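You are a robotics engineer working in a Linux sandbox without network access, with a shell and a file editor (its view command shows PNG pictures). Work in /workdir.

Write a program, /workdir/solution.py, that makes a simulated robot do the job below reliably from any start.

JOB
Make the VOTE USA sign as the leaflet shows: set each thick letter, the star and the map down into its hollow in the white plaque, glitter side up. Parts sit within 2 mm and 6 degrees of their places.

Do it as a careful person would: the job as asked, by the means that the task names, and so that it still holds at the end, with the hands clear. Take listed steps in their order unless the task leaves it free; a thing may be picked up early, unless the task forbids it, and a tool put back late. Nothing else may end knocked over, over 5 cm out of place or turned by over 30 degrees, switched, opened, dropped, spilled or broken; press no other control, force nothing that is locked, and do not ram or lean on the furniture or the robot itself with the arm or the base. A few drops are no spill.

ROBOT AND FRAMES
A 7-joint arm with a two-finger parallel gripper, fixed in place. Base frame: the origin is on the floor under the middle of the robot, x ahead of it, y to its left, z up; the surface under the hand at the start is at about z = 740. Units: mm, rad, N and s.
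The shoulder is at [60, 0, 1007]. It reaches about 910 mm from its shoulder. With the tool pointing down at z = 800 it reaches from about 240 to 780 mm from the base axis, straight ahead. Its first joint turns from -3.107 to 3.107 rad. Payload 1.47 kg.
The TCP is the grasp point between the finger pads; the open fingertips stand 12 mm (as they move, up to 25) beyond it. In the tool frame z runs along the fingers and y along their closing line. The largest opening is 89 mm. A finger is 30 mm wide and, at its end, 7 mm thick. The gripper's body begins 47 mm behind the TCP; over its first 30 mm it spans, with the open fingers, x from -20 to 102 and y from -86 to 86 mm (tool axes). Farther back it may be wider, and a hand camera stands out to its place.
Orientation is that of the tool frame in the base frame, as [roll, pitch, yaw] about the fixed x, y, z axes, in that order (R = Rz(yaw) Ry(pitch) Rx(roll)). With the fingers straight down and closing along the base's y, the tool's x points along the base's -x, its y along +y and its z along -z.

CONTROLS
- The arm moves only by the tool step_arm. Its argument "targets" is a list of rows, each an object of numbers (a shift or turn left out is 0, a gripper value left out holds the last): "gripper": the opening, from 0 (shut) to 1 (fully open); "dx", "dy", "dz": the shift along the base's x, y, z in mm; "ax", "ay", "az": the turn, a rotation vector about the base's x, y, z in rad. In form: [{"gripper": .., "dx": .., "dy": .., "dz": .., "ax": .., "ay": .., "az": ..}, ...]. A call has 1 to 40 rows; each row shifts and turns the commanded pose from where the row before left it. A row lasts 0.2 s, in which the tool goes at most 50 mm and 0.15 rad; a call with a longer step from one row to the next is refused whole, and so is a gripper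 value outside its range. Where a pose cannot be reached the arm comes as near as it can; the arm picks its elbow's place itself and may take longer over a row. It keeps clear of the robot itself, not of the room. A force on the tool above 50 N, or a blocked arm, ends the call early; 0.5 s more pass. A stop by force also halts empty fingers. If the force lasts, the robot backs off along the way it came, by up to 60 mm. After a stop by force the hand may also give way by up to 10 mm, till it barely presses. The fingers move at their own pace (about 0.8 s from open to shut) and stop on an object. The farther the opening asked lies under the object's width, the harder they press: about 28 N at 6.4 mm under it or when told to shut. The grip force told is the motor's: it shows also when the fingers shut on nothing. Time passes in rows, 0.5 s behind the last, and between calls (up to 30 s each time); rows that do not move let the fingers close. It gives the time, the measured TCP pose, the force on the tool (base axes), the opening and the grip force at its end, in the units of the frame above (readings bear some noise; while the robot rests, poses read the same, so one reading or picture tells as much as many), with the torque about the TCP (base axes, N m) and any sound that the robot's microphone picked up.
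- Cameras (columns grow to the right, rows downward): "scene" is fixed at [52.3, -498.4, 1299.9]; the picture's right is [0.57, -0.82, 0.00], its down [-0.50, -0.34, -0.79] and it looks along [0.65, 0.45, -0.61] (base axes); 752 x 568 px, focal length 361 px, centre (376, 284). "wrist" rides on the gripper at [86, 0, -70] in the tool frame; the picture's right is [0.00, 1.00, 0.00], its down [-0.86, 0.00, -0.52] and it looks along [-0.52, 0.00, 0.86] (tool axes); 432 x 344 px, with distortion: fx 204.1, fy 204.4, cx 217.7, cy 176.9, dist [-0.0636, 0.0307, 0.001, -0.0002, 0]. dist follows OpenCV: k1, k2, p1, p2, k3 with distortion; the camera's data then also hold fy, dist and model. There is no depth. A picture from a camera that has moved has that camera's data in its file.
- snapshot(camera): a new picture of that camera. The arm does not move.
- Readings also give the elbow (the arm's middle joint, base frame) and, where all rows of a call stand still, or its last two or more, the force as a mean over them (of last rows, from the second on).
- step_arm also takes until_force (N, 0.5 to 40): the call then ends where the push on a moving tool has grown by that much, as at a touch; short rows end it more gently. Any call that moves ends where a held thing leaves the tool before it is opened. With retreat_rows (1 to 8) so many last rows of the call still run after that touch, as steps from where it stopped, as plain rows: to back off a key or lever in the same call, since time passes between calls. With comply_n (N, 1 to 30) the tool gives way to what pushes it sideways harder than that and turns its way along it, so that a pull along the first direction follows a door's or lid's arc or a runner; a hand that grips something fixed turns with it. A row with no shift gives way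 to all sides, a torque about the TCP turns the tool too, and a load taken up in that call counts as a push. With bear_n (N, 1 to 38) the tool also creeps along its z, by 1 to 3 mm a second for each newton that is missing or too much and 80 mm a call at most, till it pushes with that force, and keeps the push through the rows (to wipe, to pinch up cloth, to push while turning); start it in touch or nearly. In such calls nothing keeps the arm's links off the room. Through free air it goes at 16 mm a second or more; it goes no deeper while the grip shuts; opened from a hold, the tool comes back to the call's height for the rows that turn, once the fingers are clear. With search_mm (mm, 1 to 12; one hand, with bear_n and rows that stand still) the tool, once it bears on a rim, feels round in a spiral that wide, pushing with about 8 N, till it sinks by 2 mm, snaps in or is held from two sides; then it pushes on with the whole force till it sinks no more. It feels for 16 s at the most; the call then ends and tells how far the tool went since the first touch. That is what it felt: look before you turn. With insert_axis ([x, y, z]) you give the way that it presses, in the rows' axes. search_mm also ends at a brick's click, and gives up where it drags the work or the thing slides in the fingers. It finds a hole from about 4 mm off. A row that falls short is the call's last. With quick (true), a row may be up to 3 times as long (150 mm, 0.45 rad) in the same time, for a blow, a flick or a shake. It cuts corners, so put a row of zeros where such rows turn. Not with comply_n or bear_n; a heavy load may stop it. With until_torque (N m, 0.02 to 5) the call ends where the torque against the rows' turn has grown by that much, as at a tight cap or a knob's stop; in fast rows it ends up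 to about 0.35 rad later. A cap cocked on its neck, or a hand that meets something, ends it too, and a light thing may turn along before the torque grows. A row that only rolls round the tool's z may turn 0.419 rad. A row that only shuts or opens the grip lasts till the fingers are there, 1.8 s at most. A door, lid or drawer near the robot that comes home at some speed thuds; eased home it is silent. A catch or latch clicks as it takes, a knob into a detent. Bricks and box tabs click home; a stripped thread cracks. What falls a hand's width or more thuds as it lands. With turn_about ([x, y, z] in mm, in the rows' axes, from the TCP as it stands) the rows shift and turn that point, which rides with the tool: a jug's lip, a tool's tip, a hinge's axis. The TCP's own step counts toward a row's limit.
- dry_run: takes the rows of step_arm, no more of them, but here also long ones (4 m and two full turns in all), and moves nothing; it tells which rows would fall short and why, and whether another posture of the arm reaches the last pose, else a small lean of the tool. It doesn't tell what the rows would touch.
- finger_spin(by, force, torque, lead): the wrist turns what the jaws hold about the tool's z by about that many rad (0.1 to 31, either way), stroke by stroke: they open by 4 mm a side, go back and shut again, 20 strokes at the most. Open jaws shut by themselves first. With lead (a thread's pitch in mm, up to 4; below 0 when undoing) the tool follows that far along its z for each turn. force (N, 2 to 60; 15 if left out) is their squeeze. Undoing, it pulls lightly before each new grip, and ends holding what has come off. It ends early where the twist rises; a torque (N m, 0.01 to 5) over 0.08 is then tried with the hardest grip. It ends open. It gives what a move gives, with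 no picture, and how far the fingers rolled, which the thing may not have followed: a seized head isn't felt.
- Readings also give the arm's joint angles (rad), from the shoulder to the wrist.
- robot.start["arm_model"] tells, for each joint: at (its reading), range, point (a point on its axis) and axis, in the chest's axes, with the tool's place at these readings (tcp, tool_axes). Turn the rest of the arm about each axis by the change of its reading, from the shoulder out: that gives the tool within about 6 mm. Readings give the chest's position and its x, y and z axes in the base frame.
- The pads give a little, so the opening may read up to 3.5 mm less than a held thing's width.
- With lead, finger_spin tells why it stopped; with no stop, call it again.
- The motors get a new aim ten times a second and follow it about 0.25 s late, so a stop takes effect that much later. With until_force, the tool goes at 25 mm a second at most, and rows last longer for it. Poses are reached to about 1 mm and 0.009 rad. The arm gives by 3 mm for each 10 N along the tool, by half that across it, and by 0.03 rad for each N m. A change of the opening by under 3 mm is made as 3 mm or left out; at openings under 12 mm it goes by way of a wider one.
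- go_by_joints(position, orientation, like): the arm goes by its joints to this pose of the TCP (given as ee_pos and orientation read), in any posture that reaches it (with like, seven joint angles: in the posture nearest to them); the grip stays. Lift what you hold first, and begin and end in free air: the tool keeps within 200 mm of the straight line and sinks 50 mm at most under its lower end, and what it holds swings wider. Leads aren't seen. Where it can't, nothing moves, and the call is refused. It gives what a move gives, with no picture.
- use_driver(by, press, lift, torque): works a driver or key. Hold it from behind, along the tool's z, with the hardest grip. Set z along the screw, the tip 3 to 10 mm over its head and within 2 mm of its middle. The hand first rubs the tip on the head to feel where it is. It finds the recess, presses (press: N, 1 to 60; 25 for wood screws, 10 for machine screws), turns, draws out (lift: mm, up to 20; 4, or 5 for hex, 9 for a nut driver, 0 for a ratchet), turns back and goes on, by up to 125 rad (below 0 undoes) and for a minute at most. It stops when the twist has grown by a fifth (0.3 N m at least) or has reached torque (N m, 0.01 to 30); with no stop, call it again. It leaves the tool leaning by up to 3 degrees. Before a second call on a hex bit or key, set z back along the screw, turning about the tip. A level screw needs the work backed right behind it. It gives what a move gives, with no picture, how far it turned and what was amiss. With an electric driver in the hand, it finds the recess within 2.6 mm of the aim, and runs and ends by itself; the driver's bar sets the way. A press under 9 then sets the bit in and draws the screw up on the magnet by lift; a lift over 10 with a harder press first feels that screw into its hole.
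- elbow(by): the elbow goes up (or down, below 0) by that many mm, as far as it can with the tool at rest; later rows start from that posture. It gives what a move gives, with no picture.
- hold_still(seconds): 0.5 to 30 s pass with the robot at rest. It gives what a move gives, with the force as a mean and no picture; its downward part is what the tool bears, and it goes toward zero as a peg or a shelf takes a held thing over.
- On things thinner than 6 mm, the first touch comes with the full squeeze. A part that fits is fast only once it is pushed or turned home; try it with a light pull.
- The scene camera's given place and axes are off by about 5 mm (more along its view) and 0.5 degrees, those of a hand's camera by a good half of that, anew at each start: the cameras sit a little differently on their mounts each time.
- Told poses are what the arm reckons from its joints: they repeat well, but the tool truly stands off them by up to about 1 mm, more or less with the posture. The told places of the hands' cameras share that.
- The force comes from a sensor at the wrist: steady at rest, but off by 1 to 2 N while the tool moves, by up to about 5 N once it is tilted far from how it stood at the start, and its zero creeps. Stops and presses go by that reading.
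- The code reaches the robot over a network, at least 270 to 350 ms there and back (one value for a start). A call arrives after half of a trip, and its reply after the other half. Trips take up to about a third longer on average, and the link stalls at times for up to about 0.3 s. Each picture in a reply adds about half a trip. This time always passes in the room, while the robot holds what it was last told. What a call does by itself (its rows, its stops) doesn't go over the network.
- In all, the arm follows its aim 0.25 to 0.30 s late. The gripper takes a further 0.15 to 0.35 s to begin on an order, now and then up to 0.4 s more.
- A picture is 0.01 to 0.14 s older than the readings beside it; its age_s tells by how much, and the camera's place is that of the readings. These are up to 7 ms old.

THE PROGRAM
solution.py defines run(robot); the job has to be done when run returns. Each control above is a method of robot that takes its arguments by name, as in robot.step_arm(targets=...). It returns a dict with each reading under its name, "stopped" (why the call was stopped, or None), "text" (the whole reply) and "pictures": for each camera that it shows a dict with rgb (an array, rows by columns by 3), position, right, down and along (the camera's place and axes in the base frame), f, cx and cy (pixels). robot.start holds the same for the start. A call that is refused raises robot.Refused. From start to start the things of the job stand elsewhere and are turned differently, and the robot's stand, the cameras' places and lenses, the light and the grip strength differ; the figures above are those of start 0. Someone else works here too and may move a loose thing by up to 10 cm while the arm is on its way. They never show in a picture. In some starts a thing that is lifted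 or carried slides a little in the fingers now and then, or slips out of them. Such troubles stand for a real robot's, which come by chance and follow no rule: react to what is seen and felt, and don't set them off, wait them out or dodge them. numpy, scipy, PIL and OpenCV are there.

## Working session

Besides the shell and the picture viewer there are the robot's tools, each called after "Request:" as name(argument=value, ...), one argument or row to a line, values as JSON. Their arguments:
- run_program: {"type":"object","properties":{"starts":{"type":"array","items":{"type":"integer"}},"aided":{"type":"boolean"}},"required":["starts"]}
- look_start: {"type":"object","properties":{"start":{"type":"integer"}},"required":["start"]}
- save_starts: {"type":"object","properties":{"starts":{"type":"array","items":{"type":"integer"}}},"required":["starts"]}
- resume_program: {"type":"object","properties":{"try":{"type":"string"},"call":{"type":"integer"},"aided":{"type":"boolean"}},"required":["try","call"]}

Start 0 reads:
time: 0.0
ee_pos: [365.7, 370.4, 1027.2]
orientation: [-3.141, 0.0, 3.141]
force: [0.0, 0.0, 0.0]
moment: [0.0, 0.0, 0.0]
opening: 88.9
gripper_force: 0.2
joint angles: [0.846, 0.005, 0.035, 1.862, 0.0, 1.274, -2.262]
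elbow: [93.9, 41.0, 1299.9]
chest position: [-0.0, 0.3, 1007.0]
chest axes: [[1.0, -0.0002, 0.0], [0.0002, 1.0, 0.0], [0.0, 0.0, 1.0]]
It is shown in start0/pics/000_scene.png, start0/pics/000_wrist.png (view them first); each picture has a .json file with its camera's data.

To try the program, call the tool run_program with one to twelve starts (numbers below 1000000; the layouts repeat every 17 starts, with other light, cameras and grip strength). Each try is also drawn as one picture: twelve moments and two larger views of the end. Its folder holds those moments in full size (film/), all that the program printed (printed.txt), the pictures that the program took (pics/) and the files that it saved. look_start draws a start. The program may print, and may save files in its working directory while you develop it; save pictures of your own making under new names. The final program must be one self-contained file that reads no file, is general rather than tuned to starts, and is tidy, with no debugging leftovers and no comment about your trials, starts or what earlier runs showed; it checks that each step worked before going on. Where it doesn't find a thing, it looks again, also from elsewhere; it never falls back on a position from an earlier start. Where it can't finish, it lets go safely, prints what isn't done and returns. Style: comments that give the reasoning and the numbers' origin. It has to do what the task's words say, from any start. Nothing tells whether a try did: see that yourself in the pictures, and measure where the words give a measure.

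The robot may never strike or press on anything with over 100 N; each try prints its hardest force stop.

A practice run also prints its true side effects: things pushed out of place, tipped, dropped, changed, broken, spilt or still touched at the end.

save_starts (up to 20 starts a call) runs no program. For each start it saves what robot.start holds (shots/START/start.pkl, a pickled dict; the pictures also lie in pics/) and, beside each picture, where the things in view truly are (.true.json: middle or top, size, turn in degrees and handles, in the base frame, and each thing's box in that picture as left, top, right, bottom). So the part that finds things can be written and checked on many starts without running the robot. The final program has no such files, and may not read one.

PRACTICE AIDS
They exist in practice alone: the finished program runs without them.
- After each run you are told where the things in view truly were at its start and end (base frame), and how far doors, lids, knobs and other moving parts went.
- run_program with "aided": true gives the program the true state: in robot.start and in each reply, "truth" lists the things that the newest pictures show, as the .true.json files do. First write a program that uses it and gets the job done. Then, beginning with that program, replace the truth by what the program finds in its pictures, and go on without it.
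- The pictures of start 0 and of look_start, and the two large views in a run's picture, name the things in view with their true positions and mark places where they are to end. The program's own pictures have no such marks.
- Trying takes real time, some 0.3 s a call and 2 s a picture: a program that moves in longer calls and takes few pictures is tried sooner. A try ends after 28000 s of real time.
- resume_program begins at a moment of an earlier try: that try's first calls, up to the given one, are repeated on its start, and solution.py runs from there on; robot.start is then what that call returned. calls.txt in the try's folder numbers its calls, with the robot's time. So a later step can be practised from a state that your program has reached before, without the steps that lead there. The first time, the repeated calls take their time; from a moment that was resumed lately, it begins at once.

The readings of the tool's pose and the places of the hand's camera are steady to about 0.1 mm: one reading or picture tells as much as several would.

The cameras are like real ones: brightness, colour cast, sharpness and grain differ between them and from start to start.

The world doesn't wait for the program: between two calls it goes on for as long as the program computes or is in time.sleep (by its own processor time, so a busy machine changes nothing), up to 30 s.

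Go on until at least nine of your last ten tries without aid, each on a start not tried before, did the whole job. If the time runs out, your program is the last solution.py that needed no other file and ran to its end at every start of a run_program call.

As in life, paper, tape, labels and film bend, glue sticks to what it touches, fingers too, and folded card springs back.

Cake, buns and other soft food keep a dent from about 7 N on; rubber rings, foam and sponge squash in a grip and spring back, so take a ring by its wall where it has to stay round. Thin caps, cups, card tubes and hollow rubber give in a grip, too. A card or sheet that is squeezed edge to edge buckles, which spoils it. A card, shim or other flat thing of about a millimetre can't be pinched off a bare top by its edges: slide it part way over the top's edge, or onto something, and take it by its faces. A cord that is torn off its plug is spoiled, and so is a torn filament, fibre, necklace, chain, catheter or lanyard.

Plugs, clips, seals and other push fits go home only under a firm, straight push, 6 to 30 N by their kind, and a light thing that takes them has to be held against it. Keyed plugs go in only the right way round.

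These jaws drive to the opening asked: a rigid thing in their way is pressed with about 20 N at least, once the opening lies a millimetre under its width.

```bash
cd /workdir; ls -laR . | head -50; cat start0/pics/*.json; nproc; free -g; python3 -c "import cv2, scipy, numpy; print(cv2.__version__, scipy.__version__, numpy.__version__)"
```

```text
.:
total 16
drwxr-xr-x  4 agent agent 4096 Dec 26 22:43 .
drwxr-xr-x 22 root  root  4096 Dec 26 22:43 ..
drwxr-xr-x  2 agent agent 4096 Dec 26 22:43 pics
drwxr-xr-x  3 agent agent 4096 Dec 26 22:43 start0

./pics:
total 8
drwxr-xr-x 2 agent agent 4096 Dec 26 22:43 .
drwxr-xr-x 4 agent agent 4096 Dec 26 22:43 ..

./start0:
total 12
drwxr-xr-x 3 agent agent 4096 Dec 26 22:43 .
drwxr-xr-x 4 agent agent 4096 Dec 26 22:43 ..
drwxr-xr-x 2 agent agent 4096 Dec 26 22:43 pics

./start0/pics:
total 712
drwxr-xr-x 2 agent agent   4096 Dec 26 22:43 .
drwxr-xr-x 3 agent agent   4096 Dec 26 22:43 ..
-rw-r--r-- 1 agent agent    196 Jan  1  1970 000_scene.json
-rw-r--r-- 1 agent agent 491252 Jan  1  1970 000_scene.png
-rw-r--r-- 1 agent agent    268 Jan  1  1970 000_wrist.json
-rw-r--r-- 1 agent agent 217653 Jan  1  1970 000_wrist.png
{"position": [52.3, -498.4, 1299.9], "right": [0.5652, -0.8249, 0.0], "down": [-0.5026, -0.3444, -0.7929], "along": [0.6541, 0.4482, -0.6093], "f": 361.2, "cx": 376.0, "cy": 284.0, "age_s": 0.047}{"position": [278.9, 370.3, 1096.7], "right": [0.0, 1.0, 0.0014], "down": [0.8559, -0.0007, 0.5171], "along": [0.5171, 0.0011, -0.8559], "f": 204.1, "cx": 217.7, "cy": 176.9, "fy": 204.4, "dist": [-0.0636, 0.0307, 0.001, -0.0002, 0], "model": "radial", "age_s": 0.019}2
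               total        used        free      shared  buff/cache   available
Mem:               3           0           3           0           0           3
Swap:              0           0           0
4.12.0 1.16.1 2.3.5
```

View /workdir/start0/pics/000_scene.png

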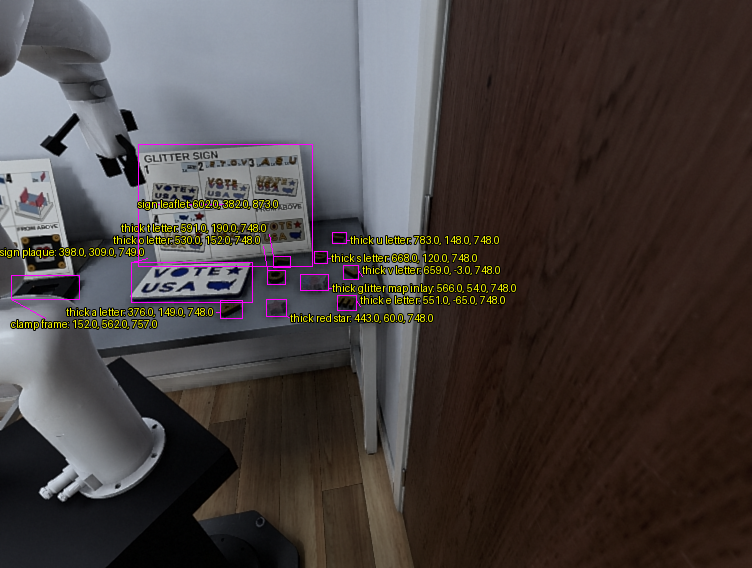

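View /workdir/start0/pics/000_wrist.png

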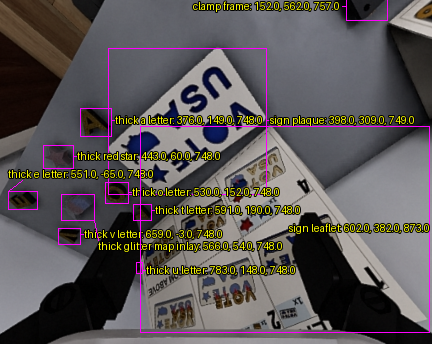

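Request:
save_starts(
  starts=[0,1,2,3,4,5,6,7,8,9,10,11,12,13,14,15,16],
)

```text
shots/0: start.pkl, pics/000_scene.true.json, pics/000_wrist.true.json
shots/1: start.pkl, pics/000_scene.true.json, pics/000_wrist.true.json
shots/2: start.pkl, pics/000_scene.true.json, pics/000_wrist.true.json
shots/3: start.pkl, pics/000_scene.true.json, pics/000_wrist.true.json
shots/4: start.pkl, pics/000_scene.true.json, pics/000_wrist.true.json
shots/5: start.pkl, pics/000_scene.true.json, pics/000_wrist.true.json
shots/6: start.pkl, pics/000_scene.true.json, pics/000_wrist.true.json
shots/7: start.pkl, pics/000_scene.true.json, pics/000_wrist.true.json
shots/8: start.pkl, pics/000_scene.true.json, pics/000_wrist.true.json
shots/9: start.pkl, pics/000_scene.true.json, pics/000_wrist.true.json
shots/10: start.pkl, pics/000_scene.true.json, pics/000_wrist.true.json
shots/11: start.pkl, pics/000_scene.true.json, pics/000_wrist.true.json
shots/12: start.pkl, pics/000_scene.true.json, pics/000_wrist.true.json
shots/13: start.pkl, pics/000_scene.true.json, pics/000_wrist.true.json
shots/14: start.pkl, pics/000_scene.true.json, pics/000_wrist.true.json
shots/15: start.pkl, pics/000_scene.true.json, pics/000_wrist.true.json
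shots/16: start.pkl, pics/000_scene.true.json, pics/000_wrist.true.json
```

```bash
cd /workdir; ls -R shots/0; cat shots/0/pics/000_scene.true.json; echo; python3 -c "
import pickle
d=pickle.load(open('shots/0/start.pkl','rb'))
for k,v in d.items():
    if k=='pictures':
        for c,p in v.items(): print(c,{a:(b if a!='rgb' else b.shape) for a,b in p.items()})
    else: print(k,':',v)
"; pip list 2>/dev/null
```

```text
shots/0:
pics
start.pkl

shots/0/pics:
000_scene.json
000_scene.png
000_scene.true.json
000_wrist.json
000_wrist.png
000_wrist.true.json
{"time_s": 0.0, "things": [{"name": "sign plaque", "centre": [398.0, 309.0, 749.0], "size": [260.0, 134.0, 18.0], "yaw": -52.0, "tilt": 0, "foot_top_z": [740.0, 758.0], "box": [131, 262, 252, 302]}, {"name": "thick v letter", "centre": [659.0, -3.0, 748.0], "size": [39.0, 40.0, 16.0], "yaw": -31.0, "tilt": 0, "foot_top_z": [740.0, 756.0], "box": [343, 265, 358, 279]}, {"name": "thick o letter", "centre": [530.0, 152.0, 748.0], "size": [43.0, 43.0, 16.0], "yaw": 130.0, "tilt": 0, "foot_top_z": [740.0, 756.0], "box": [267, 270, 285, 284]}, {"name": "thick t letter", "centre": [591.0, 190.0, 748.0], "size": [34.0, 40.0, 16.0], "yaw": 27.0, "tilt": 0, "foot_top_z": [740.0, 756.0], "box": [273, 256, 290, 267]}, {"name": "thick e letter", "centre": [551.0, -65.0, 748.0], "size": [28.0, 40.0, 16.0], "yaw": -162.0, "tilt": 0, "foot_top_z": [740.0, 756.0], "box": [337, 295, 356, 310]}, {"name": "thick u letter", "centre": [783.0, 148.0, 748.0], "size": [33.0, 40.0, 16.0], "yaw": -157.0, "tilt": 0, "foot_top_z": [740.0, 756.0], "box": [332, 232, 346, 243]}, {"name": "thick s letter", "centre": [668.0, 120.0, 748.0], "size": [34.0, 41.0, 16.0], "yaw": -48.0, "tilt": 0, "foot_top_z": [740.0, 756.0], "box": [314, 251, 327, 263]},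 {"name": "thick a letter", "centre": [376.0, 149.0, 748.0], "size": [45.0, 40.0, 16.0], "yaw": 105.0, "tilt": 0, "foot_top_z": [740.0, 756.0], "box": [220, 300, 242, 318]}, {"name": "thick red star", "centre": [443.0, 60.0, 748.0], "size": [45.0, 43.0, 16.0], "yaw": 103.0, "tilt": 0, "foot_top_z": [740.0, 756.0], "box": [266, 299, 286, 316]}, {"name": "thick glitter map inlay", "centre": [566.0, 54.0, 748.0], "size": [70.0, 48.0, 16.0], "yaw": -50.0, "tilt": 0, "foot_top_z": [740.0, 756.0], "box": [300, 274, 328, 290]}, {"name": "sign leaflet", "centre": [602.0, 382.0, 873.0], "size": [420.0, 193.0, 265.0], "yaw": -45.0, "tilt": 0, "foot_top_z": [740.0, 1005.0], "box": [138, 144, 312, 266]}, {"name": "clamp frame", "centre": [152.0, 562.0, 757.0], "size": [120.0, 120.0, 10.0], "yaw": -43.0, "tilt": 0, "foot_top_z": [752.0, 762.0], "box": [11, 275, 79, 299]}]}
stopped : None
text : time: 0.0
ee_pos: [365.7, 370.4, 1027.2]
orientation: [-3.141, 0.0, 3.141]
force: [0.0, 0.0, 0.0]
moment: [0.0, 0.0, 0.0]
opening: 88.9
gripper_force: 0.2
joint angles: [0.846, 0.005, 0.035, 1.862, 0.0, 1.274, -2.262]
elbow: [93.9, 41.0, 1299.9]
chest position: [-0.0, 0.3, 1007.0]
chest axes: [[1.0, -0.0002, 0.0], [0.0002, 1.0, 0.0], [0.0, 0.0, 1.0]]
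time : 0.0
ee_pos : [365.7, 370.4, 1027.2]
orientation : [-3.141, 0.0, 3.141]
force : [0.0, 0.0, 0.0]
moment : [0.0, 0.0, 0.0]
opening : 88.9
gripper_force : 0.2
joint angles : [0.846, 0.005, 0.035, 1.862, 0.0, 1.274, -2.262]
elbow : [93.9, 41.0, 1299.9]
chest position : [-0.0, 0.3, 1007.0]
chest axes : [[1.0, -0.0002, 0.0], [0.0002, 1.0, 0.0], [0.0, 0.0, 1.0]]
scene {'position': array([  52.3, -498.4, 1299.9]), 'right': array([ 0.5652, -0.8249,  0.    ]), 'down': array([-0.5026, -0.3444, -0.7929]), 'along': array([ 0.6541,  0.4482, -0.6093]), 'f': 361.2, 'cx': 376.0, 'cy': 284.0, 'age_s': 0.047, 'rgb': (568, 752, 3)}
wrist {'position': array([ 278.9,  370.3, 1096.7]), 'right': array([0.    , 1.    , 0.0014]), 'down': array([ 8.559e-01, -7.000e-04,  5.171e-01]), 'along': array([ 0.5171,  0.0011, -0.8559]), 'f': 204.1, 'cx': 217.7, 'cy': 176.9, 'fy': 204.4, 'dist': array([-0.0636,  0.0307,  0.001 , -0.0002,  0.    ]), 'model': 'radial', 'age_s': 0.019, 'rgb': (344, 432, 3)}
arm_model : {'at': [0.84701, 0.00454, 0.03421, 1.86227, -0.00052, 1.27374, -2.26107], 'range': [[-3.05433, 3.05433], [-2.02458, 2.05949], [-3.05433, 3.05433], [-0.05236, 3.15905], [-3.05433, 3.05433], [-1.65806, 3.10669], [-3.05433, 3.05433]], 'point': [[60.0, 0.0, 0.0], [60.0, 0.0, 0.0], [60.9, 1.0, 293.0], [94.3, 41.5, 292.8], [317.1, 311.7, 266.9], [317.1, 311.7, 266.9], [365.5, 370.4, 170.0]], 'axis': [[0.0, 0.0, 1.0], [-0.7493, 0.6623, 0.0], [0.0031, 0.0035, 1.0], [-0.7715, 0.6362, 0.0002], [0.6085, 0.7379, -0.2918], [-0.7716, 0.6361, -0.0003], [0.0008, 0.0006, -1.0]], 'slides': [False, False, False, False, False, False, False], 'tcp': [365.7, 370.5, 20.2], 'tool_axes': [[-1.0, -0.0008, -0.0008], [-0.0008, 1.0, 0.0006], [0.0008, 0.0006, -1.0]]}
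```

```bash
cd /workdir; mkdir -p dev; python3 -c "
import pickle,cv2,numpy as np
ims=[];ws=[]
for s in range(17):
    d=pickle.load(open(f'shots/{s}/start.pkl','rb'))
    im=d['pictures']['scene']['rgb'][:,:,::-1].copy()
    cv2.putText(im,str(s),(10,40),0,1.3,(0,255,255),2)
    ims.append(im)
    w=d['pictures']['wrist']['rgb'][:,:,::-1].copy()
    cv2.putText(w,str(s),(10,40),0,1.3,(0,255,255),2)
    ws.append(w)
    print(s,d['ee_pos'],d['orientation'],d['pictures']['scene']['position'],im.shape,w.shape,d['chest_position'] if 'chest_position' in d else '')
ims.append(ims[0]*0);ws+= [ws[0]*0]*3
for i in range(3):
    cv2.imwrite(f'dev/sc{i}.png',np.vstack([np.hstack(ims[i*6+j*3:i*6+j*3+3]) for j in range(2)]))
cv2.imwrite('dev/ws.png',np.vstack([np.hstack(ws[j*5:j*5+5]) for j in range(4)]))
"
```

```text
0 [365.7, 370.4, 1027.2] [-3.141, 0.0, 3.141] [  52.3 -498.4 1299.9] (568, 752, 3) (344, 432, 3) 
1 [224.6, 350.4, 1074.2] [-3.141, 0.0, 3.142] [ 398.9  498.4 1299. ] (568, 752, 3) (344, 432, 3) 
2 [323.6, 334.6, 1047.8] [-3.141, 0.0, -3.141] [ 220.8  648.1 1299.1] (568, 752, 3) (344, 432, 3) 
3 [413.2, 4.4, 1060.8] [-3.141, 0.0, 3.14] [  52.7  649.4 1299.8] (568, 752, 3) (344, 432, 3) 
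4 [388.5, -49.7, 1008.4] [-3.141, 0.0, 3.142] [ 399.4  498.3 1458.9] (568, 752, 3) (344, 432, 3) 
5 [377.5, -50.6, 1091.1] [-3.142, 0.0, 3.14] [ 400.6  498.3 1459. ] (568, 752, 3) (344, 432, 3) 
6 [468.1, 100.1, 1029.9] [3.141, 0.0, -3.141] [  52.5  649.3 1459.6] (568, 752, 3) (344, 432, 3) 
7 [395.9, 358.1, 1059.8] [3.142, 0.0, -3.142] [  52.7  499.6 1299.7] (568, 752, 3) (344, 432, 3) 
8 [447.4, 263.5, 1035.6] [3.141, 0.0, 3.141] [  52.5  649.2 1299.6] (568, 752, 3) (344, 432, 3) 
9 [414.4, 166.9, 1026.0] [-3.142, 0.0, 3.141] [  52.7  499.8 1299.8] (568, 752, 3) (344, 432, 3) 
10 [455.7, 82.9, 1079.0] [3.141, 0.002, 3.138] [ 221.   497.8 1299.4] (568, 752, 3) (344, 432, 3) 
11 [462.4, -19.7, 1018.3] [-3.14, 0.0, -3.141] [  52.3 -498.3 1300. ] (568, 752, 3) (344, 432, 3) 
12 [436.0, -155.8, 1054.3] [-3.142, 0.0, 3.141] [ 401.2  498.2 1459.2] (568, 752, 3) (344, 432, 3) 
13 [377.6, -105.1, 1083.8] [-3.14, 0.001, -3.14] [  50.6  647.5 1459.6] (568, 752, 3) (344, 432, 3) 
14 [148.4, -377.7, 998.2] [-3.141, 0.0, 3.142] [ 220.   496.8 1300.5] (568, 752, 3) (344, 432, 3) 
15 [375.5, 110.3, 1047.8] [-3.142, -0.002, 3.141] [  50.3  647.7 1459.2] (568, 752, 3) (344, 432, 3) 
16 [408.5, 63.4, 1044.2] [3.142, 0.0, -3.141] [  51.4  497.9 1299.4] (568, 752, 3) (344, 432, 3) 
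```

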